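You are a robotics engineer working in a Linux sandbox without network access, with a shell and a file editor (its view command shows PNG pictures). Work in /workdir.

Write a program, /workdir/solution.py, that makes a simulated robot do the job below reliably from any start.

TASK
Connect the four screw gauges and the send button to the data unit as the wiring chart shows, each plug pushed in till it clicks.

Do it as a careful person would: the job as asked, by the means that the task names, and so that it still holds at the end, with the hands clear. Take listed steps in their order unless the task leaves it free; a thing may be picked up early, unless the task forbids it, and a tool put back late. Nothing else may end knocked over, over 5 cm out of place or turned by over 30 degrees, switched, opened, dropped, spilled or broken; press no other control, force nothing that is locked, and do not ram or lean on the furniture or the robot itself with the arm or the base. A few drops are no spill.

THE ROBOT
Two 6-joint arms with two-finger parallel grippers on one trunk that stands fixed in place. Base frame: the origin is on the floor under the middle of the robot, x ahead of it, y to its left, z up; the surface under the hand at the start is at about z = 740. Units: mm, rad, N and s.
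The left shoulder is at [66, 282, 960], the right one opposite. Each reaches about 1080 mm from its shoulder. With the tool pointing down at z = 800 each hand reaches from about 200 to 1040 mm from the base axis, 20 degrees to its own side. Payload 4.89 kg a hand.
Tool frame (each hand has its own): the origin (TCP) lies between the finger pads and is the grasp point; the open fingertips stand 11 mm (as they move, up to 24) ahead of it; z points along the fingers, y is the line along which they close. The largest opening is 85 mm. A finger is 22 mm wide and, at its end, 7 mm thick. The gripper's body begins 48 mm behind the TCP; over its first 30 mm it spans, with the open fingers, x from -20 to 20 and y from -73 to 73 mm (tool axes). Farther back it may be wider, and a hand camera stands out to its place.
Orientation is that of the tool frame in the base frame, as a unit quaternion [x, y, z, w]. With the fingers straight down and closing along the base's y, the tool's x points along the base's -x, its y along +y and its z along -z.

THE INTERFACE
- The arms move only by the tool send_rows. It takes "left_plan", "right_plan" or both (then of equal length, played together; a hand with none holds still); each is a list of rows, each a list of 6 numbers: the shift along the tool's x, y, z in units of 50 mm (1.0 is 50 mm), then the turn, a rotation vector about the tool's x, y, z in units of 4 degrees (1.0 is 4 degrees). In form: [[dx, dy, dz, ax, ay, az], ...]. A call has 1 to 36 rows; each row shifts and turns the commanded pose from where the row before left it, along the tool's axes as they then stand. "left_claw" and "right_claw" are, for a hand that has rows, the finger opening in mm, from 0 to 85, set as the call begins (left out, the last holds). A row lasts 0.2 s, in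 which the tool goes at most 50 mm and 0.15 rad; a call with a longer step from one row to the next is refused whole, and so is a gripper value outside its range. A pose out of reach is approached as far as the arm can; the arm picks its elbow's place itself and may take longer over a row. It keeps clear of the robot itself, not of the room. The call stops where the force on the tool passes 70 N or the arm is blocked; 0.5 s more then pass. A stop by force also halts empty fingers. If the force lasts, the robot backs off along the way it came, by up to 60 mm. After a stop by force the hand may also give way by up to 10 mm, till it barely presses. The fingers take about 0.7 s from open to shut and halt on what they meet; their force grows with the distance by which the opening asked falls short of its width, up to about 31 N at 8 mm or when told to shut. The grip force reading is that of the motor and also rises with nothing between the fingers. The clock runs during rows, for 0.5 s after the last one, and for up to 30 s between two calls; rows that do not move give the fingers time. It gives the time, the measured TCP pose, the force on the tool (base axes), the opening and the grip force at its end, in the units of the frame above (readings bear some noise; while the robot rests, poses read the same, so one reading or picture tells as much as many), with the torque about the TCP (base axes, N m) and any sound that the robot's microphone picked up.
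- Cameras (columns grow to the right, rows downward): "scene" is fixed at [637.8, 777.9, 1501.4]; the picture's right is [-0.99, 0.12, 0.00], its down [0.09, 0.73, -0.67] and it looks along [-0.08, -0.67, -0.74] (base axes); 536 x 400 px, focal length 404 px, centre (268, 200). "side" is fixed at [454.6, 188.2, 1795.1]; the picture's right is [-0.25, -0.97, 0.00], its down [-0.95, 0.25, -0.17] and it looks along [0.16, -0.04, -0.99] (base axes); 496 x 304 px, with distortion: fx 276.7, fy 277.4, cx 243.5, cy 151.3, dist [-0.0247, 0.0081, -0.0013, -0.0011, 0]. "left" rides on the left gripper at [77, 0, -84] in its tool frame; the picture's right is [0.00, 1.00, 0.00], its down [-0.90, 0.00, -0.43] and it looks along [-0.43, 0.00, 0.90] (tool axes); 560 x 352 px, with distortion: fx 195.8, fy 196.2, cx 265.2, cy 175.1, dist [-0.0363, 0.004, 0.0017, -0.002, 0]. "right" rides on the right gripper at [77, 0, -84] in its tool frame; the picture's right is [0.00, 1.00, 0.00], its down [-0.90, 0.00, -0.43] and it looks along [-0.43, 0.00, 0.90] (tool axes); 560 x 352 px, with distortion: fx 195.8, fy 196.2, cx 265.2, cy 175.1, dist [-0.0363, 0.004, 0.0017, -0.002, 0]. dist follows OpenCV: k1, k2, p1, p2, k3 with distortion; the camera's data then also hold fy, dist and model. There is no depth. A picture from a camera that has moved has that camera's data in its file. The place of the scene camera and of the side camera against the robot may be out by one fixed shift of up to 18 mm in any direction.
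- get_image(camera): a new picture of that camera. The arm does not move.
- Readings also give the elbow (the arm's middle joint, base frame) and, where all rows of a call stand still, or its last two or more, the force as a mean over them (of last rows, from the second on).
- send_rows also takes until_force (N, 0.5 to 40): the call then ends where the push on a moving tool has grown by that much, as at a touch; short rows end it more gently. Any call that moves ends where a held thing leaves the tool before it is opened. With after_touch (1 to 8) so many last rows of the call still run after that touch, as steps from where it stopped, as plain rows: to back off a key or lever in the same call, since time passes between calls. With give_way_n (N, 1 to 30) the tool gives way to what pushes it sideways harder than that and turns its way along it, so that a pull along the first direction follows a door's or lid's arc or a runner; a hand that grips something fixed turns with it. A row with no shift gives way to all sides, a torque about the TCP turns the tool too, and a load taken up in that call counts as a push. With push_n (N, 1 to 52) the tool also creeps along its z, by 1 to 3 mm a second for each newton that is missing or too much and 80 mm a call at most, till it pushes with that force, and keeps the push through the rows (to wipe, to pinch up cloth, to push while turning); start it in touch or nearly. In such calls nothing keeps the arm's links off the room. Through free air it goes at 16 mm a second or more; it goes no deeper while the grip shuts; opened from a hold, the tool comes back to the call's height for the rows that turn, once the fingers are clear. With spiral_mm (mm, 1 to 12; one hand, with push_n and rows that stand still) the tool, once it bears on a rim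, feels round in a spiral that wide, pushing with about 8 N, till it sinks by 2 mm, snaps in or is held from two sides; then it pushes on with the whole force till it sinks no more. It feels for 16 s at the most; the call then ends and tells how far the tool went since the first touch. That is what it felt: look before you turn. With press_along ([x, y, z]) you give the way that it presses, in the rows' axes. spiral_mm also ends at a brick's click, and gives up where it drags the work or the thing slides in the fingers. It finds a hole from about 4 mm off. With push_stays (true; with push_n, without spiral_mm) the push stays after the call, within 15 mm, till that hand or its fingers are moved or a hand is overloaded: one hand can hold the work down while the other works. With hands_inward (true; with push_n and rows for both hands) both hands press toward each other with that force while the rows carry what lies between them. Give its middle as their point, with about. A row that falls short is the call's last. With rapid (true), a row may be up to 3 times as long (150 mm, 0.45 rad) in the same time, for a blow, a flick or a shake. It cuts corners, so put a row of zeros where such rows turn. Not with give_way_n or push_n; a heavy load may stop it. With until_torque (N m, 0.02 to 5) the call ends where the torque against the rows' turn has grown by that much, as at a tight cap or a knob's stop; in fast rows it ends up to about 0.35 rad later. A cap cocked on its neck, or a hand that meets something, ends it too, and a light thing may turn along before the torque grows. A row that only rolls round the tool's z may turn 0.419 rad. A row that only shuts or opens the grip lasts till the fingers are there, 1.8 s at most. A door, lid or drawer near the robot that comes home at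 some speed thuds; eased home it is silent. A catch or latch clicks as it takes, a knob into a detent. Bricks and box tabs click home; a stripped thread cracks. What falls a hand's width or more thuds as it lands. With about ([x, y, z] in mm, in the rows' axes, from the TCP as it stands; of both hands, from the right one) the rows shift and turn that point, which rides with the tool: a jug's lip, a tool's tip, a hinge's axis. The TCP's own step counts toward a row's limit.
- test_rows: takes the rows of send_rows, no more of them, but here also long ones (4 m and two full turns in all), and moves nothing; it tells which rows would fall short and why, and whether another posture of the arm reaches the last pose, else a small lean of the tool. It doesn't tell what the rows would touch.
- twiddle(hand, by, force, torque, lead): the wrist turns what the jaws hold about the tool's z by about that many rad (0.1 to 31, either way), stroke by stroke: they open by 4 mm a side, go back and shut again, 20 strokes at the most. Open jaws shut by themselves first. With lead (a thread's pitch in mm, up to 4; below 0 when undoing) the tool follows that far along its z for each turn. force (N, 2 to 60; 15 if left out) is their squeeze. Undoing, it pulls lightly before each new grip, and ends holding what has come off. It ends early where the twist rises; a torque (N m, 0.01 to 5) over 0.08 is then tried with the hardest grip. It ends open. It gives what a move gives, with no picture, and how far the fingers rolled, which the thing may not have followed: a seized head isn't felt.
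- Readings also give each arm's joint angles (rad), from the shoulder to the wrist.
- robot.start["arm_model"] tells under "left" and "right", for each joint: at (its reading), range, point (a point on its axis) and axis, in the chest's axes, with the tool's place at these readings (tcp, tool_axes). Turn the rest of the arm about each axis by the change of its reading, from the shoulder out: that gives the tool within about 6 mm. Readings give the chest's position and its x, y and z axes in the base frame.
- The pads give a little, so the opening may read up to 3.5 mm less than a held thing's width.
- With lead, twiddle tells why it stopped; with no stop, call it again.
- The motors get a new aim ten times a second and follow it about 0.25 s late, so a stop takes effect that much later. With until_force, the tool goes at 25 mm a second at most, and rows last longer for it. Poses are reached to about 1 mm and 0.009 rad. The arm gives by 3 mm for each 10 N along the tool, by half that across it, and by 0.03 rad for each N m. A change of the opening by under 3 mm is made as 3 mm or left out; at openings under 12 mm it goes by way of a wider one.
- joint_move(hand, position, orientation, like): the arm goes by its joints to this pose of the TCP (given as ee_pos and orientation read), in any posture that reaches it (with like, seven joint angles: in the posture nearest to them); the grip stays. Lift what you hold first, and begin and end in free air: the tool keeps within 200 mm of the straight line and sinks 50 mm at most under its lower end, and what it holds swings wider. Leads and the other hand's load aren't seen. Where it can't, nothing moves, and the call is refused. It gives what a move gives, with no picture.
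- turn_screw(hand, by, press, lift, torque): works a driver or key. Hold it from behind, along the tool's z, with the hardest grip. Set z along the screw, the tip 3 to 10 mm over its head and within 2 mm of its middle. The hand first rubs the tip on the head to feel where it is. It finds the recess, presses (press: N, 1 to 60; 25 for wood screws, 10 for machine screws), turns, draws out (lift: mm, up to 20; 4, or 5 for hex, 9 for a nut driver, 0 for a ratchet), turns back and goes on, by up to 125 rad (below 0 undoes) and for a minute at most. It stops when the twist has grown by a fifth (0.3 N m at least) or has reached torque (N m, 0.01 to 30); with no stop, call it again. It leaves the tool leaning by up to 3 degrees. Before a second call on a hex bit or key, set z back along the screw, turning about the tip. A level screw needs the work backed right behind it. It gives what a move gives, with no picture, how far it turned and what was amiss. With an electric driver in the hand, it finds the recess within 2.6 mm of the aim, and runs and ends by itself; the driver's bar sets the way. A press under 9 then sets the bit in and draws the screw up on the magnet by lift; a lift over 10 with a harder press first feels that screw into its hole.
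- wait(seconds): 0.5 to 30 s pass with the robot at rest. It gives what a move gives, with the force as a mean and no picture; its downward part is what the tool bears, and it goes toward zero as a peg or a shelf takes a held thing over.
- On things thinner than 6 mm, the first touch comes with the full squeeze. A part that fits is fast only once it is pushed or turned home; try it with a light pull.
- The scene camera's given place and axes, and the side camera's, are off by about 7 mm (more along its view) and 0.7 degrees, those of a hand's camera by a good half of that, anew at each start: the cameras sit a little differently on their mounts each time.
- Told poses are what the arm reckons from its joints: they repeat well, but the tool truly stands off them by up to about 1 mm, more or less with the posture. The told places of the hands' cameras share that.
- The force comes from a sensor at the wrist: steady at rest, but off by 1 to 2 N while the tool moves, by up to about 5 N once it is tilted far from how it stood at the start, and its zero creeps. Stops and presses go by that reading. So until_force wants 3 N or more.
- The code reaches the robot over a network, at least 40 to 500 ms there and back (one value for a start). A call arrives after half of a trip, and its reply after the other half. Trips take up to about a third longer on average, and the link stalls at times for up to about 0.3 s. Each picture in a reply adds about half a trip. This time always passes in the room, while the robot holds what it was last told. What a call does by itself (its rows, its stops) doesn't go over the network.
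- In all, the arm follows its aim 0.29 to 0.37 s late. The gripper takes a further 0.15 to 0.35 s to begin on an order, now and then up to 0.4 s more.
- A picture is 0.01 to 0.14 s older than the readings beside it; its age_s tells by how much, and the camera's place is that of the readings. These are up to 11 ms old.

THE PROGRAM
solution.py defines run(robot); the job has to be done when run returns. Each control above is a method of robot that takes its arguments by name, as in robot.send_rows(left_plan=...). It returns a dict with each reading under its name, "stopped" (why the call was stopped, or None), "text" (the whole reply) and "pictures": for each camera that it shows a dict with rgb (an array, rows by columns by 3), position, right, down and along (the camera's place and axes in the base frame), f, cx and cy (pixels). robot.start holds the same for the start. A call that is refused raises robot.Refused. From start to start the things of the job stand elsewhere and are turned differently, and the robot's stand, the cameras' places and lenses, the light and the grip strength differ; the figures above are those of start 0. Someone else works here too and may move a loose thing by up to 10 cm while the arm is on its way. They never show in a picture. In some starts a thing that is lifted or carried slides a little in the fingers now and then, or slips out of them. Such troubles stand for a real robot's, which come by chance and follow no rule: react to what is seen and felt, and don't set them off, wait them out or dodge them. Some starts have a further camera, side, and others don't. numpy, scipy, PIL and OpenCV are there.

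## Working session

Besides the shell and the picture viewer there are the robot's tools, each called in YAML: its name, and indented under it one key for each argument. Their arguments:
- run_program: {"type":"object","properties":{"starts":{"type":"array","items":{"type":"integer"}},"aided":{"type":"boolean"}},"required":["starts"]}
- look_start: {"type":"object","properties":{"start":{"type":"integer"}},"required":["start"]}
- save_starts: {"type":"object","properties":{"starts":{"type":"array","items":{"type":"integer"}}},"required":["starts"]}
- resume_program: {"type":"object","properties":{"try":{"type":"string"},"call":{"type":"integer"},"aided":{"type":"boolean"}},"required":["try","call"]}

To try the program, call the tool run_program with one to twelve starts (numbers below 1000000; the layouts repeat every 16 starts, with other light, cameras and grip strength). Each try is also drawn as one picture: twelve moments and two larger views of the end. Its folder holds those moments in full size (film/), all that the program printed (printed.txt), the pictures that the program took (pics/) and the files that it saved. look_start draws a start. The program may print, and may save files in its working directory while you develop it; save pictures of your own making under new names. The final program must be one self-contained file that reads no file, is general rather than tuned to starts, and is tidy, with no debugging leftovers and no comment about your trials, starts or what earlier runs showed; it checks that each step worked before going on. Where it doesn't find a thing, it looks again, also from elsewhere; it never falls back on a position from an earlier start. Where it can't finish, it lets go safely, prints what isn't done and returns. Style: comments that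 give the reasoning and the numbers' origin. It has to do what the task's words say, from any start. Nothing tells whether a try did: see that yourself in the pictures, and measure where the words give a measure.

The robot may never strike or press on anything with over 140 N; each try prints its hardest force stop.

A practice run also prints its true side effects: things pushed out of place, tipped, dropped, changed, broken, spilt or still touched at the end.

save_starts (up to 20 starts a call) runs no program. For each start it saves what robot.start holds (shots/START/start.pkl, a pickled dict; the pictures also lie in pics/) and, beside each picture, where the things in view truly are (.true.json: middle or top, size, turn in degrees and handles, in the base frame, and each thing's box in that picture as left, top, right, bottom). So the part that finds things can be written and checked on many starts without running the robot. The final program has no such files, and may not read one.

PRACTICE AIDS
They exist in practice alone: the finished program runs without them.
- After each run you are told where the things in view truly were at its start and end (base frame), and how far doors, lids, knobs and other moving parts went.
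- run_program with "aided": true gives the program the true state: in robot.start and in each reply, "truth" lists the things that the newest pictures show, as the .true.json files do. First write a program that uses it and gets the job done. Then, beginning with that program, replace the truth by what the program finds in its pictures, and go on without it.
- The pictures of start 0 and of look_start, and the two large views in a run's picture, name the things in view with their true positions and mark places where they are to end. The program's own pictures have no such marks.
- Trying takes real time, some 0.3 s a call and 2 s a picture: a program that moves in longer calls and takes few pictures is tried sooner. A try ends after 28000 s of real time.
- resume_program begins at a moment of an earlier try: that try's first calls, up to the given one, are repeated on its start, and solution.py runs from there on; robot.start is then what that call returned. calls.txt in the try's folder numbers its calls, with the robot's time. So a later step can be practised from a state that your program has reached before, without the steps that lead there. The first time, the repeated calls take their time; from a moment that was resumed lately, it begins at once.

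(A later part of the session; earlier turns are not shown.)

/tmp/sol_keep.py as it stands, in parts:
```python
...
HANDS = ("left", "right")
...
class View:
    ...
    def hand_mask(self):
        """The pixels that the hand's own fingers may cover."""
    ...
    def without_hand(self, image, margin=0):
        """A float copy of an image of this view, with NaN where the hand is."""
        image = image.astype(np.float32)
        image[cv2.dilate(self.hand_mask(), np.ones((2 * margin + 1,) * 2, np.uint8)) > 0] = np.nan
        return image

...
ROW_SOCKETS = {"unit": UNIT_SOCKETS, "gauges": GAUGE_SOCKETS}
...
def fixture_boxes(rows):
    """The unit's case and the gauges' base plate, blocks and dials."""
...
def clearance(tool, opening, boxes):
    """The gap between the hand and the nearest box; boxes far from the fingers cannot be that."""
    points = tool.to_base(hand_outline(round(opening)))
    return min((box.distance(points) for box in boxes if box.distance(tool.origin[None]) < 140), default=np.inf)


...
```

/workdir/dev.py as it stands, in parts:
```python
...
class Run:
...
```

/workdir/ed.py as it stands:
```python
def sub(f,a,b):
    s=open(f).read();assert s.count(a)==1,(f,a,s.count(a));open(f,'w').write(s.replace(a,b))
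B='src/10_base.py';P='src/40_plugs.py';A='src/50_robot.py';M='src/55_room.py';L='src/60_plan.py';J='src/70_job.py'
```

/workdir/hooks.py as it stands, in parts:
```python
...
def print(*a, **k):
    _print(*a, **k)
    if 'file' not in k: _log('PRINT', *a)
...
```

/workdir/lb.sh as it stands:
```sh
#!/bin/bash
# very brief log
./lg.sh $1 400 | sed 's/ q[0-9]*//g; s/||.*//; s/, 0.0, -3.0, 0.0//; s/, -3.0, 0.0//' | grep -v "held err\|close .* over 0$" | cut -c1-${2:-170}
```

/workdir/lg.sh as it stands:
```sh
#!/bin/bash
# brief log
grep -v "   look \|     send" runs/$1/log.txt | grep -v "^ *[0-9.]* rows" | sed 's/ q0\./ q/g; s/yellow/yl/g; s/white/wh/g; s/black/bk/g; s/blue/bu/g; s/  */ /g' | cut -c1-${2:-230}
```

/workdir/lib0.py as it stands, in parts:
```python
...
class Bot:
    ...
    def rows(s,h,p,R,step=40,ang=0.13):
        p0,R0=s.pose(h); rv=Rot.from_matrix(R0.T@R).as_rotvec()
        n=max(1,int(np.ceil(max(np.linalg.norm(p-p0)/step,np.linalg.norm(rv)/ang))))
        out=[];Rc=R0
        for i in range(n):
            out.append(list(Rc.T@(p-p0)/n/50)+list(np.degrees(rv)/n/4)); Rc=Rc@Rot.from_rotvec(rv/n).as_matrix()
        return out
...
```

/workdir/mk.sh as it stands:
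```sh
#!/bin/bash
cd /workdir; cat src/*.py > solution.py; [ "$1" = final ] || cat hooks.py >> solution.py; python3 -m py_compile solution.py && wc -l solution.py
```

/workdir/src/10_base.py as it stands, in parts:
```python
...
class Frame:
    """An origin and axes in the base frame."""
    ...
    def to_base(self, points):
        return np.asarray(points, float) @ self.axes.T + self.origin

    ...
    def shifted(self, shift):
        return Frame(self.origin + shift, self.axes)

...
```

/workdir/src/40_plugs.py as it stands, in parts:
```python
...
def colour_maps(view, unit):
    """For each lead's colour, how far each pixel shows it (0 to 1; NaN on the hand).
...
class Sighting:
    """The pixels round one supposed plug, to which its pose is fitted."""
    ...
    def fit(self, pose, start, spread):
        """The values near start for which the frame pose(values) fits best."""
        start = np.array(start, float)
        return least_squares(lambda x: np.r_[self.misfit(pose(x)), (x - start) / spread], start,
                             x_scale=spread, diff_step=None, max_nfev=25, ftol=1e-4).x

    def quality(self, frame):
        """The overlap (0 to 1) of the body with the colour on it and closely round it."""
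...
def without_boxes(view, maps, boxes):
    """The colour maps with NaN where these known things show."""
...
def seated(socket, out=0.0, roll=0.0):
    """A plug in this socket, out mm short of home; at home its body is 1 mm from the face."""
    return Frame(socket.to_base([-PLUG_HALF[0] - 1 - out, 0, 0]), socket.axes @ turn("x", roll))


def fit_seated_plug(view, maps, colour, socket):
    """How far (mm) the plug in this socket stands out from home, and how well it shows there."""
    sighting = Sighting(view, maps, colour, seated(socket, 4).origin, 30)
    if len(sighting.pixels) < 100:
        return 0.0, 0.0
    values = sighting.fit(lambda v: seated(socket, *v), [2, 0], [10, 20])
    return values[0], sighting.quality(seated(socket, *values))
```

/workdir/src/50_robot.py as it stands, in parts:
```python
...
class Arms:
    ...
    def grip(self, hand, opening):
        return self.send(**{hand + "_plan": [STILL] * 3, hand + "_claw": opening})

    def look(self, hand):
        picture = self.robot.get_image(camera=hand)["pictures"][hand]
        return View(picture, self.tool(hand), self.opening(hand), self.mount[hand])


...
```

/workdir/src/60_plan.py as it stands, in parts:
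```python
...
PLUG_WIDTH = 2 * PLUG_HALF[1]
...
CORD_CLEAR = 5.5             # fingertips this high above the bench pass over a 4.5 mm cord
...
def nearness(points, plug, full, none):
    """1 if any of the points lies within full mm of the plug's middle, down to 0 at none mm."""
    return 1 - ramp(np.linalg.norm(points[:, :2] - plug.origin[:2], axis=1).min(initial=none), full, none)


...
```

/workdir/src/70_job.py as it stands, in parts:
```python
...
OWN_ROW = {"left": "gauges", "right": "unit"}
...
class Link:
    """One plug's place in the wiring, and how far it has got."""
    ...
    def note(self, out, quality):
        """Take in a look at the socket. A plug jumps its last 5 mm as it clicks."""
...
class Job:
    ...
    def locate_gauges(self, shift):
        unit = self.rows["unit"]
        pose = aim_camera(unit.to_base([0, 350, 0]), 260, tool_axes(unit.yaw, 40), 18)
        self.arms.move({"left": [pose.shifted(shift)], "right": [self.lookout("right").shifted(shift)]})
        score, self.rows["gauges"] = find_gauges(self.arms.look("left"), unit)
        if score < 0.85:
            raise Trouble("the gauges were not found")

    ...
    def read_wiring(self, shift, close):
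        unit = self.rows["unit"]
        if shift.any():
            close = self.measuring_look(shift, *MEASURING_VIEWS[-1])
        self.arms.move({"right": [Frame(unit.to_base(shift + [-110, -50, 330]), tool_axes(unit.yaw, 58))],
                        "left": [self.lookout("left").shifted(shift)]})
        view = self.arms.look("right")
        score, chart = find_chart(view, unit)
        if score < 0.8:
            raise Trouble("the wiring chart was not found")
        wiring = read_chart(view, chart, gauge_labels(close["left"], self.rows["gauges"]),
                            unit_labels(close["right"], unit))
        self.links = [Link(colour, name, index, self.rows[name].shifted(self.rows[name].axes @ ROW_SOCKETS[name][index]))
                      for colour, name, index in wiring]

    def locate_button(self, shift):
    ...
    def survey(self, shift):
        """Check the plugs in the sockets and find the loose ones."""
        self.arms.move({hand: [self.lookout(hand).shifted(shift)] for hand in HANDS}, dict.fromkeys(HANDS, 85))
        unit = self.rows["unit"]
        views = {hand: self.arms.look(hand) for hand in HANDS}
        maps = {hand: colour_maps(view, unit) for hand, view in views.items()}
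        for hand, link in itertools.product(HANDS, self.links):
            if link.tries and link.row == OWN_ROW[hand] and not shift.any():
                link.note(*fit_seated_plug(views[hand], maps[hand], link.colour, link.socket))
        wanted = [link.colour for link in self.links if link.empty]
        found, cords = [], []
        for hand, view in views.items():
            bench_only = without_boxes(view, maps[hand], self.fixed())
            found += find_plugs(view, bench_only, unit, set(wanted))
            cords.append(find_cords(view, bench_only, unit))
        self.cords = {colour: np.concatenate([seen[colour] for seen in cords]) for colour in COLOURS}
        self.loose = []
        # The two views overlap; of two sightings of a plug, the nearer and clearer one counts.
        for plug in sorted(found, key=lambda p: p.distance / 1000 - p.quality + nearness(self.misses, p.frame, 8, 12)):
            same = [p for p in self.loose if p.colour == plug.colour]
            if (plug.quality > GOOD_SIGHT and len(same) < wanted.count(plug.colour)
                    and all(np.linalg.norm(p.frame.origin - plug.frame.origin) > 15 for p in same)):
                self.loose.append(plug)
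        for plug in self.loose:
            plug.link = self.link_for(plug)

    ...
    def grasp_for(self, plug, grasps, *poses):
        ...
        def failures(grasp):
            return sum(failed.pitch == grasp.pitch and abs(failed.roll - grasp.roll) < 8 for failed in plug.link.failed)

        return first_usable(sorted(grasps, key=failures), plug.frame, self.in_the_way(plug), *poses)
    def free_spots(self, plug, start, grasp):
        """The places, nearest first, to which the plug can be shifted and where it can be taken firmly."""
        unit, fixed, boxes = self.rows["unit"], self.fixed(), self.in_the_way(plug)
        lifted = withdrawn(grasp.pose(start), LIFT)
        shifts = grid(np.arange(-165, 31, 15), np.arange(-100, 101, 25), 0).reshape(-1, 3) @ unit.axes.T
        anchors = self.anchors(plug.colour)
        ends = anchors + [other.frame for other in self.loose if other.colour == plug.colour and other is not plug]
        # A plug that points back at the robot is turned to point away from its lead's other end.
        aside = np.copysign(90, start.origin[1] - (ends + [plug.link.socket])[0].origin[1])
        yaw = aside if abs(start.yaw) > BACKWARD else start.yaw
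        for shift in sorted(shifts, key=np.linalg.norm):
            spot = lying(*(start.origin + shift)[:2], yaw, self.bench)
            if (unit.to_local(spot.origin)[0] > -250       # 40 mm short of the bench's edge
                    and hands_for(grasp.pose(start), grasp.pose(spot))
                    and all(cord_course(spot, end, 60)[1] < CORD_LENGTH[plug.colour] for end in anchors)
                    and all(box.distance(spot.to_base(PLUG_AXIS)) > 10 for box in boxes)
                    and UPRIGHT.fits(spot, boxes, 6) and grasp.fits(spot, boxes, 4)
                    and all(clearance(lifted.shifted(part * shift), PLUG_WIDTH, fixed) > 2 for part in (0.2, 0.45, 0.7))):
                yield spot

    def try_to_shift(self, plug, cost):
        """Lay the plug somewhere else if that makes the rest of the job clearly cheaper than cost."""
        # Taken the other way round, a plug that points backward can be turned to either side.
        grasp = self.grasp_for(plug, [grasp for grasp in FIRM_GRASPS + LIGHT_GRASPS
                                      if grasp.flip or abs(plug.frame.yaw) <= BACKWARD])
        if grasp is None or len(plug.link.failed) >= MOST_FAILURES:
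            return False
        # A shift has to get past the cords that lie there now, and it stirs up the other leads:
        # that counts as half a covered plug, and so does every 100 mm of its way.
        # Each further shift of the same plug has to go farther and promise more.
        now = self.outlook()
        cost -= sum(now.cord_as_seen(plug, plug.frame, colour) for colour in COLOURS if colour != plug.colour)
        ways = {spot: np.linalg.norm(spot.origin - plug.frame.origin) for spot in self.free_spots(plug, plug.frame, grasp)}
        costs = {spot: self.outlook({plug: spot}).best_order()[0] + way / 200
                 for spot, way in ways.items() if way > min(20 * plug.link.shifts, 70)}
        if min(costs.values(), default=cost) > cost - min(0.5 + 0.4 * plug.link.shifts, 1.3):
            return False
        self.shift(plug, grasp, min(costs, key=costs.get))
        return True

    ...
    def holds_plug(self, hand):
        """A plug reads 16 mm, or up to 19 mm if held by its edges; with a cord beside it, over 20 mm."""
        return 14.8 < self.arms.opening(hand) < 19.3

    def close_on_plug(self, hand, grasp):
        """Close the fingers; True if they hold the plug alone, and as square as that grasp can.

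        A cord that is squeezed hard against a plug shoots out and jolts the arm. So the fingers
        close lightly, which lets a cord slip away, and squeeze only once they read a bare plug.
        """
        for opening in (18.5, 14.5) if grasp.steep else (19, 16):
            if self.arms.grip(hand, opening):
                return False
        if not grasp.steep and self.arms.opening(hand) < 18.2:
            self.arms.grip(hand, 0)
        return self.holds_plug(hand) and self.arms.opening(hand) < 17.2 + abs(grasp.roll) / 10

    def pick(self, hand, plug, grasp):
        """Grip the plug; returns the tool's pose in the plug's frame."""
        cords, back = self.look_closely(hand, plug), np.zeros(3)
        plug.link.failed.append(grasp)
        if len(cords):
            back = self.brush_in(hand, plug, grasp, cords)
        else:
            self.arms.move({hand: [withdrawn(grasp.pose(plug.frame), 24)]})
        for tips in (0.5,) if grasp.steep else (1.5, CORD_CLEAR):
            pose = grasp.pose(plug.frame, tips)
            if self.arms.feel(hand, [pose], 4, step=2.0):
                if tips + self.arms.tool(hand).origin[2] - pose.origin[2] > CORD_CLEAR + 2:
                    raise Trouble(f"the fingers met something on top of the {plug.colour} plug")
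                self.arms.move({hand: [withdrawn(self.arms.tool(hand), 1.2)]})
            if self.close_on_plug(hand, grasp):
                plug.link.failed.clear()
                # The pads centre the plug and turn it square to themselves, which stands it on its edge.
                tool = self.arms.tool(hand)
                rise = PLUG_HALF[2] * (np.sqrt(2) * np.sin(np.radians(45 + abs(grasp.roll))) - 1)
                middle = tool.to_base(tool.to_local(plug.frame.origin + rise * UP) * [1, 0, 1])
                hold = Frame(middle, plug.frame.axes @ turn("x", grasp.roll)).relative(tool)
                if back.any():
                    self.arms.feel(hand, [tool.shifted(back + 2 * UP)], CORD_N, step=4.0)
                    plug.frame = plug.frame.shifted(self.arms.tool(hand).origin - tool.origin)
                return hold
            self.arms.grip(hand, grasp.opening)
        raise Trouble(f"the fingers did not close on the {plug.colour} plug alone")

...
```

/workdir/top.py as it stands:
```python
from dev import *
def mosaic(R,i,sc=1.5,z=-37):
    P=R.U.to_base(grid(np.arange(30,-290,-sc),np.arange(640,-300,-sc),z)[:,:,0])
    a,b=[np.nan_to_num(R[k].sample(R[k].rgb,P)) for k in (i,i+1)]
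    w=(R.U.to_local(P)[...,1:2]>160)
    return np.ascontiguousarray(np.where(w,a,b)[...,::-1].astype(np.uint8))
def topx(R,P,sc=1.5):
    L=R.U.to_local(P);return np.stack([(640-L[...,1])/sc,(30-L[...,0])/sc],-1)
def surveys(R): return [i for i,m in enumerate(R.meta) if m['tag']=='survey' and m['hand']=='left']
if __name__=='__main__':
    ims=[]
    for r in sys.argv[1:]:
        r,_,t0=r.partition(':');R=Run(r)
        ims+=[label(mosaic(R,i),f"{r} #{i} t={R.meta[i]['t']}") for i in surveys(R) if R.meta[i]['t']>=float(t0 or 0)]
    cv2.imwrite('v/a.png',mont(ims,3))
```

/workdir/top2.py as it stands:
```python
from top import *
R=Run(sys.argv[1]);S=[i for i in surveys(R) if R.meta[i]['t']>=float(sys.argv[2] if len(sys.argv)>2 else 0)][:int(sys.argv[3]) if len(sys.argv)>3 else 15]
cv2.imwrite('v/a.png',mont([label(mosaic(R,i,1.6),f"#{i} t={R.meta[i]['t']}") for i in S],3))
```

```bash
cd /workdir && cp -r src old/src_028 && cat > e1.py <<'EOF'
from ed import *
sub(P, '''def fit_seated_plug(view, maps, colour, socket):
    """How far (mm) the plug in this socket stands out from home, and how well it shows there."""
    sighting = Sighting(view, maps, colour, seated(socket, 4).origin, 30)
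    if len(sighting.pixels) < 100:
        return 0.0, 0.0
    values = sighting.fit(lambda v: seated(socket, *v), [2, 0], [10, 20])
    return values[0], sighting.quality(seated(socket, *values))
''', '''def fit_seated_plug(view, maps, colour, socket, fixtures):
    """How far (mm) the plug in this socket stands out from home, and how well it shows there."""
    whole = part = Sighting(view, maps, colour, seated(socket, 4).origin, 30)
    if colour == "black":
        # The unit's dark face passes for black, so only the plug's end over the bench is measured.
        part = Sighting(view, without_boxes(view, maps, fixtures), colour, seated(socket, 4).origin, 30)
    if len(part.pixels) < 100:
        return 0.0, 0.0
    out, roll = part.fit(lambda v: seated(socket, *v), [2, 0], [10, 20])
    # Measured that way, a plug that is home reads 1.6 mm out.
    return out - 1.6 * (part is not whole), whole.quality(seated(socket, out, roll))
''')
sub(J, '''                link.note(*fit_seated_plug(views[hand], maps[hand], link.colour, link.socket))''',
 '''                link.note(*fit_seated_plug(views[hand], maps[hand], link.colour, link.socket, fixtures))''')
sub(J, '''        unit = self.rows["unit"]
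        views = {hand: self.arms.look(hand) for hand in HANDS}''', '''        unit, fixtures = self.rows["unit"], fixture_boxes(self.rows)
        views = {hand: self.arms.look(hand) for hand in HANDS}''')
sub(J, '''    def close_on_plug(self, hand, grasp):
        """Close the fingers; True if they hold the plug alone, and as square as that grasp can.

        A cord that is squeezed hard against a plug shoots out and jolts the arm. So the fingers
        close lightly, which lets a cord slip away, and squeeze only once they read a bare plug.
        """
        for opening in (18.5, 14.5) if grasp.steep else (19, 16):
            if self.arms.grip(hand, opening):
                return False
        if not grasp.steep and self.arms.opening(hand) < 18.2:
            self.arms.grip(hand, 0)
        return self.holds_plug(hand) and self.arms.opening(hand) < 17.2 + abs(grasp.roll) / 10
''', '''    def close_on_plug(self, hand, grasp, above_cords=True):
        """Close the fingers; True if they hold the plug alone, and as square as that grasp can.

        A cord that is squeezed hard against a plug shoots out and jolts the arm. So the fingers
        close lightly, which lets a cord slip away, and squeeze only once they read a bare plug.
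        With the fingertips above the cords, a reading 1 mm wider is a plug that stands askew.
        """
        square = 17.1 + abs(grasp.roll) / 10
        for opening in (18.5, 14.5) if grasp.steep else (19, 16):
            if self.arms.grip(hand, opening):
                return False
        if not grasp.steep:
            if self.arms.opening(hand) > (18.2 if above_cords else square):
                return False
            self.arms.grip(hand, 0)
        return self.holds_plug(hand) and self.arms.opening(hand) < square + 0.1
''')
sub(J, "            if self.close_on_plug(hand, grasp):\n                plug.link.failed.clear()",
       "            if self.close_on_plug(hand, grasp, above_cords=tips >= CORD_CLEAR):\n                plug.link.failed.clear()")
EOF
python3 e1.py && ./mk.sh && cat > t_b2.py <<'EOF'
from dev import *
import collections
S=collections.defaultdict(list)
for f in sorted(glob.glob('runs/028*/views.pkl')):
    R=Run(f.split('/')[1])
    for h in ['right']:
        I=[i for i,m in enumerate(R.meta) if m['tag']=='survey' and m['hand']==h]
        for i in (I[0],I[3],I[6],I[-1]):
            v=R[i];m=colour_maps(v,R.U)
            for l,home in zip(R.links,R.meta[i]['home']):
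                if l.row==OWN_ROW[h] and l.colour=='black': S[l.colour,l.row,bool(home)].append(fit_seated_plug(v,m,l.colour,l.socket,fixture_boxes(R.rows)))
for k,a in S.items(): print(k,np.array(a).T.round(2))
EOF
python3 t_b2.py
grep -h "_claw': 16}" runs/028*/log.txt | grep -o "w [0-9.]*" | sort -k2 -n | uniq -c
```

```text
1661 solution.py
('black', 'unit', False) [[-19.36 -22.99 -22.8  -23.06 -21.81 -23.63 -23.44 -23.07  -9.34  -3.77  -5.56 -23.02 -24.2  -23.87  -5.95]
 [  0.39   0.38   0.33   0.31   0.32   0.28   0.37   0.36   0.4    0.4    0.37   0.3    0.35   0.29   0.33]]
('black', 'unit', True) [[ 0.52 -0.31  0.21 -0.95 -0.39 -0.87 -0.24  0.3  -0.24 -0.24  0.07 -0.61 -0.44 -0.4   0.71 -0.02 -0.94 -0.61 -0.55 -0.18  0.12  0.69 -0.08 -0.   -0.35]
 [ 0.67  0.67  0.65  0.63  0.61  0.62  0.64  0.62  0.64  0.66  0.65  0.68  0.7   0.71  0.65  0.67  0.61  0.64  0.64  0.62  0.63  0.62  0.73  0.71  0.73]]
      6 w 15.9
     31 w 16.0
     16 w 16.1
     15 w 16.3
     18 w 16.4
      5 w 16.5
      4 w 16.8
      4 w 17.2
      1 w 17.5
      2 w 17.6
```

```bash
cd /workdir && cat inject.py; ls runs | tail -40; python3 inject.py 026_start66 366.8
```

```text
"""append to solution.py a prepare() that restores a run's calibration and the seated links at a time"""
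from dev import *
R=Run(sys.argv[1]);t=float(sys.argv[2])
home=[m for m in R.meta if m['t']<=t+0.05][-1]['home']
open('solution.py','a').write(f'''
def _prep(self):
    self.rows={{n:Frame(*f) for n,f in { {n:(f.origin.tolist(),f.axes.tolist()) for n,f in R.rows.items()} }.items()}}
    self.arms.mount={{h:np.array(m) for h,m in { {h:m.tolist() for h,m in R.d['mount'].items()} }.items()}}
    self.links=[Link(c,n,i,Frame(self.rows[n].to_base(ROW_SOCKETS[n][i]),self.rows[n].axes)) for c,n,i in {[(c,n,int(i)) for c,n,i in R.d['links']]}]
    self.button=Box(Frame({R.d['button'].tolist()},self.rows['unit'].axes),[-38,-38,-25],[38,38,40])
    for l,h in zip(self.links,{[bool(h) for h in home]}):
        if h: l.tries=1;l.pushed_home()
Job.prepare=_prep
''')
L=[l for l in open(f'runs/{sys.argv[1]}/calls.txt')]
print(*[l[:90] for l in L if f' {t:.1f}' in l or f'={t:.1f}' in l][:4],sep='\n')
017_start16
018_start16
019_start37
020_start37
021_start49
021_start50
021_start51
021_start52
021_start54
021_start56
021_start58
021_start59
021_start61
021_start62
022_start54
023_start54
024_start54
025_start64
025_start75
026_start66
026_start68
026_start69
026_start70
026_start71
026_start73
026_start76
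026_start79
026_start85
026_start86
027_start86
028_start101
028_start102
028_start118
028_start134
028_start80
028_start82
028_start87
028_start92
028_start95
028_start98
150 366.8 s send_rows
```

resume_program:
  try: "026_start66"
  call: 150
  aided: true

```text
start 66: the program ran to its end; ended at 690 s after 134 calls; force stops 0; side effects: none; picture: runs/029_start66/film.png
truly, at the start (base frame, mm): red lead middle [629.0, 330.0, 743.0]; red plug middle [615.0, 584.0, 748.0], turned -88.0 degrees; red plug middle [644.0, 77.0, 748.0], turned -77.0 degrees; blue lead middle [661.0, 205.0, 743.0]; blue plug middle [640.0, 468.0, 748.0], turned -67.0 degrees; blue plug middle [681.0, -57.0, 748.0], turned -77.0 degrees; yellow lead middle [478.0, 283.0, 743.0]; yellow plug middle [467.0, 476.0, 748.0], turned -105.0 degrees; yellow plug middle [490.0, 90.0, 748.0], turned -34.0 degrees; white lead middle [600.0, 288.0, 743.0]; white plug middle [594.0, 491.0, 748.0], turned -77.0 degrees; white plug middle [606.0, 84.0, 748.0], turned -81.0 degrees; black lead middle [609.0, -172.0, 743.0]; black plug middle [593.0, -71.0, 748.0], turned 86.0 degrees
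truly, at the end (base frame, mm): red lead middle [625.0, 279.0, 761.0]; red plug middle [694.0, 480.0, 785.0], turned -12.0 degrees; red plug middle [694.0, 89.0, 785.0], turned -90.0 degrees; blue lead middle [623.0, 201.0, 756.0]; blue plug middle [694.0, 410.0, 785.0], turned -101.0 degrees; blue plug middle [694.0, 1.0, 785.0], turned 138.0 degrees; yellow lead middle [604.0, 233.0, 766.0]; yellow plug middle [694.0, 340.0, 785.0], turned 139.0 degrees; yellow plug middle [694.0, 133.0, 785.0], turned 67.0 degrees; white lead middle [601.0, 154.0, 762.0]; white plug middle [694.0, 270.0, 785.0], turned -76.0 degrees; white plug middle [694.0, 45.0, 785.0], turned 1.0 degrees; black lead middle [621.0, -106.0, 758.0]; black plug middle [696.0, -43.0, 785.0], turned -146.0 degrees; wiring chart middle [972.0, 2.0, 908.0], turned -87.0 degrees
All plugs clicked and are seen to sit in their sockets.
t 688.9 pics 31 pushes 10 shifts 3 tries [1, 1, 1, 1, 1, 1, 1, 1, 1] cpu 25
```

```bash
cd /workdir && ./lb.sh 029_start66 200; python3 top2.py 029_start66 0 6
```

```text
 368.3 SURVEY yl(-220,44,-87) yl(-244,431,94) bu(-65,366,112) red(-82,41,180) wh(-119,-60,-60) 
 368.3 order 7.2 redu:3.7 whiu:0.1 blug:3.0 yelu:0.2 yelg:0.0
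 368.3 SHIFT red(-82,41,180) (0, 0, 0, 180) to [-82.1 66.3]
 404.9 SURVEY yl(-220,44,-87) yl(-244,431,94) bu(-65,366,113) wh(-119,-60,-59) red(-82,56,-119) 
 404.9 order 3.8 whiu:0.1 blug:3.0 redu:0.3 yelu:0.2 yelg:0.0
 404.9 SHIFT bu(-65,366,113) (0, 0, 0, 0) to [-94.9 366.3]
 442.7 SURVEY yl(-220,44,-87) yl(-244,431,94) bu(-95,367,116) wh(-119,-60,-60) red(-82,57,-119) 
 442.7 order 0.7 whiu:0.0 blug:0.0 redu:0.3 yelu:0.2 yelg:0.0
 442.7 CONNECT wh(-119,-60,-60) unit 2 (20)
 482.6 SURVEY yl(-220,43,-87) yl(-244,431,94) bu(-95,367,116) red(-82,56,-120) 
 482.6 order 1.3 blug:0.2 redu:0.6 yelu:0.4 yelg:0.0
 482.6 CONNECT bu(-95,367,116) gauges 1 (20)
 523.4 SURVEY yl(-220,44,-87) yl(-244,431,94) red(-87,64,-136) 
 523.4 order 4.0 redu:3.5 yelu:0.4 yelg:0.0
 523.4 SHIFT red(-87,64,-136) (0, 0, 0, 180) to [-72.1 88.6]
 559.0 SURVEY yl(-220,44,-87) yl(-244,431,94) red(-77,88,-115) 
 559.0 order 1.0 redu:0.5 yelu:0.4 yelg:0.0
 559.0 CONNECT red(-77,88,-115) unit 1 (20, 10)
 600.1 SURVEY yl(-220,44,-87) yl(-244,431,94) 
 600.1 order 0.5 yelu:0.4 yelg:0.0
 600.1 CONNECT yl(-220,44,-87) unit 0 (20)
 644.4 SURVEY yl(-234,369,108) 
 644.4 order 0.2 yelg:0.2
 644.4 CONNECT yl(-234,369,108) gauges 2 (20)
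 688.9 SURVEY 
 688.9 PRINT All plugs clicked and are seen to sit in their sockets.
```

View /workdir/v/a.png

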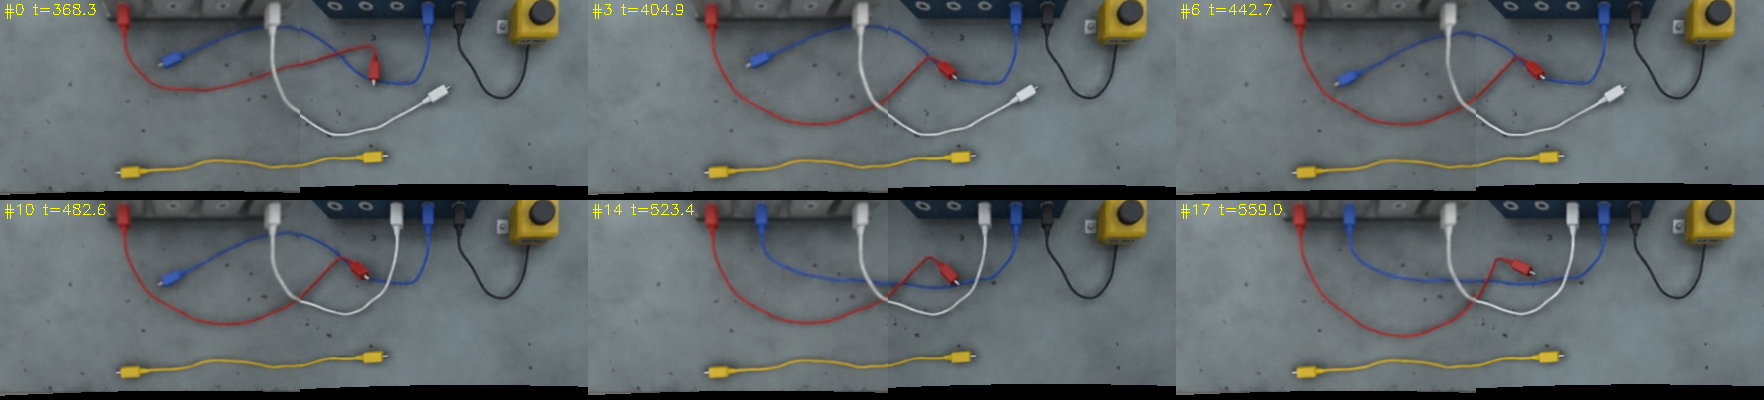

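```bash
cd /workdir && ./mk.sh final && awk 'length>118{print FILENAME":"FNR": "length}' src/*.py; python3 -m pyflakes solution.py 2>&1 | head; python3 -m pycodestyle --max-line-length=120 solution.py 2>&1 | head -20; python3 - <<'EOF'
import re,ast
s=open('solution.py').read()
t=ast.parse(s)
names=set()
for n in ast.walk(t):
    if isinstance(n,(ast.FunctionDef,ast.ClassDef)): names.add(n.name)
    if isinstance(n,ast.Assign):
        for x in n.targets:
            for y in ast.walk(x):
                if isinstance(y,ast.Name): names.add(y.id)
                if isinstance(y,ast.Attribute): names.add(y.attr)
for n in sorted(names):
    if len(re.findall(r'\b'+n+r'\b',s))<2: print('unused',n)
EOF
```

```text
1571 solution.py
src/70_job.py:134: 121
src/70_job.py:182: 119
src/70_job.py:218: 120
src/70_job.py:239: 122
src/70_job.py:254: 123
python3.13: No module named pyflakes
python3.13: No module named pycodestyle
unused __str__
unused dilate
unused run
```

```bash
cd /workdir && cat > e2.py <<'EOF'
from ed import *
sub(J, '''        self.links = [Link(colour, name, index, self.rows[name].shifted(self.rows[name].axes @ ROW_SOCKETS[name][index]))
                      for colour, name, index in wiring]
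''', '''        for colour, name, index in wiring:
            row = self.rows[name]
            self.links.append(Link(colour, name, index, Frame(row.to_base(ROW_SOCKETS[name][index]), row.axes)))
''')
sub(J, '''        for plug in sorted(found, key=lambda p: p.distance / 1000 - p.quality + nearness(self.misses, p.frame, 8, 12)):
''', '''        found.sort(key=lambda p: p.distance / 1000 - p.quality + nearness(self.misses, p.frame, 8, 12))
        for plug in found:
''')
sub(J, '''            return sum(failed.pitch == grasp.pitch and abs(failed.roll - grasp.roll) < 8 for failed in plug.link.failed)
''', '''            return sum(old.pitch == grasp.pitch and abs(old.roll - grasp.roll) < 8 for old in plug.link.failed)
''')
sub(J, '''                    and all(clearance(lifted.shifted(part * shift), PLUG_WIDTH, fixed) > 2 for part in (0.2, 0.45, 0.7))):
''', '''                    and all(clearance(lifted.shifted(part * shift), PLUG_WIDTH, fixed) > 2
                            for part in (0.2, 0.45, 0.7))):
''')
sub(J, '''        ways = {spot: np.linalg.norm(spot.origin - plug.frame.origin) for spot in self.free_spots(plug, plug.frame, grasp)}
''', '''        ways = {spot: np.linalg.norm(spot.origin - plug.frame.origin)
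                for spot in self.free_spots(plug, plug.frame, grasp)}
''')
sub(P, "x_scale=spread, diff_step=None, max_nfev=25", "x_scale=spread, max_nfev=25")
EOF
python3 e2.py && ./mk.sh && awk 'length>118{print FILENAME":"FNR": "length}' src/*.py; grep -n "margin" src/10_base.py src/*.py | sort -u | head; grep -n "without_hand(" src/*.py
```

```text
1665 solution.py
src/10_base.py:136:    def without_hand(self, image, margin=0):
src/10_base.py:139:        image[cv2.dilate(self.hand_mask(), np.ones((2 * margin + 1,) * 2, np.uint8)) > 0] = np.nan
src/60_plan.py:40:    def fits(self, plug, boxes, margin=2.0):
src/60_plan.py:43:        return all(clearance(withdrawn(pose, back), self.opening, boxes) > margin for back in (0, 20, 45, 75))
src/10_base.py:136:    def without_hand(self, image, margin=0):
src/20_fixtures.py:39:    image = view.without_hand(cv2.GaussianBlur(np.minimum((red + 5) / (blue + 5), 1.1), (0, 0), 1.0))
src/22_sockets.py:25:    image = view.without_hand(view.rgb[..., 1])
src/22_sockets.py:51:    image = view.without_hand(cv2.GaussianBlur(view.rgb[..., 1], (0, 0), 0.8))
src/30_chart.py:30:        image = view.without_hand(cv2.GaussianBlur(grey, (0, 0), blur))
src/30_chart.py:40:    patch = view.sample(view.without_hand(view.rgb[..., 1]), points)
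src/40_plugs.py:37:    seen = view.sample(view.without_hand(view.rgb), bench).reshape(-1, 3)
```

```bash
cd /workdir && cat > e3.py <<'EOF'
from ed import *
sub(B, '''    def without_hand(self, image, margin=0):
        """A float copy of an image of this view, with NaN where the hand is."""
        image = image.astype(np.float32)
        image[cv2.dilate(self.hand_mask(), np.ones((2 * margin + 1,) * 2, np.uint8)) > 0] = np.nan
''', '''    def without_hand(self, image):
        """A float copy of an image of this view, with NaN where the hand is."""
        image = image.astype(np.float32)
        image[self.hand_mask() > 0] = np.nan
''')
EOF
python3 e3.py && ./mk.sh
```

```text
1665 solution.py
```

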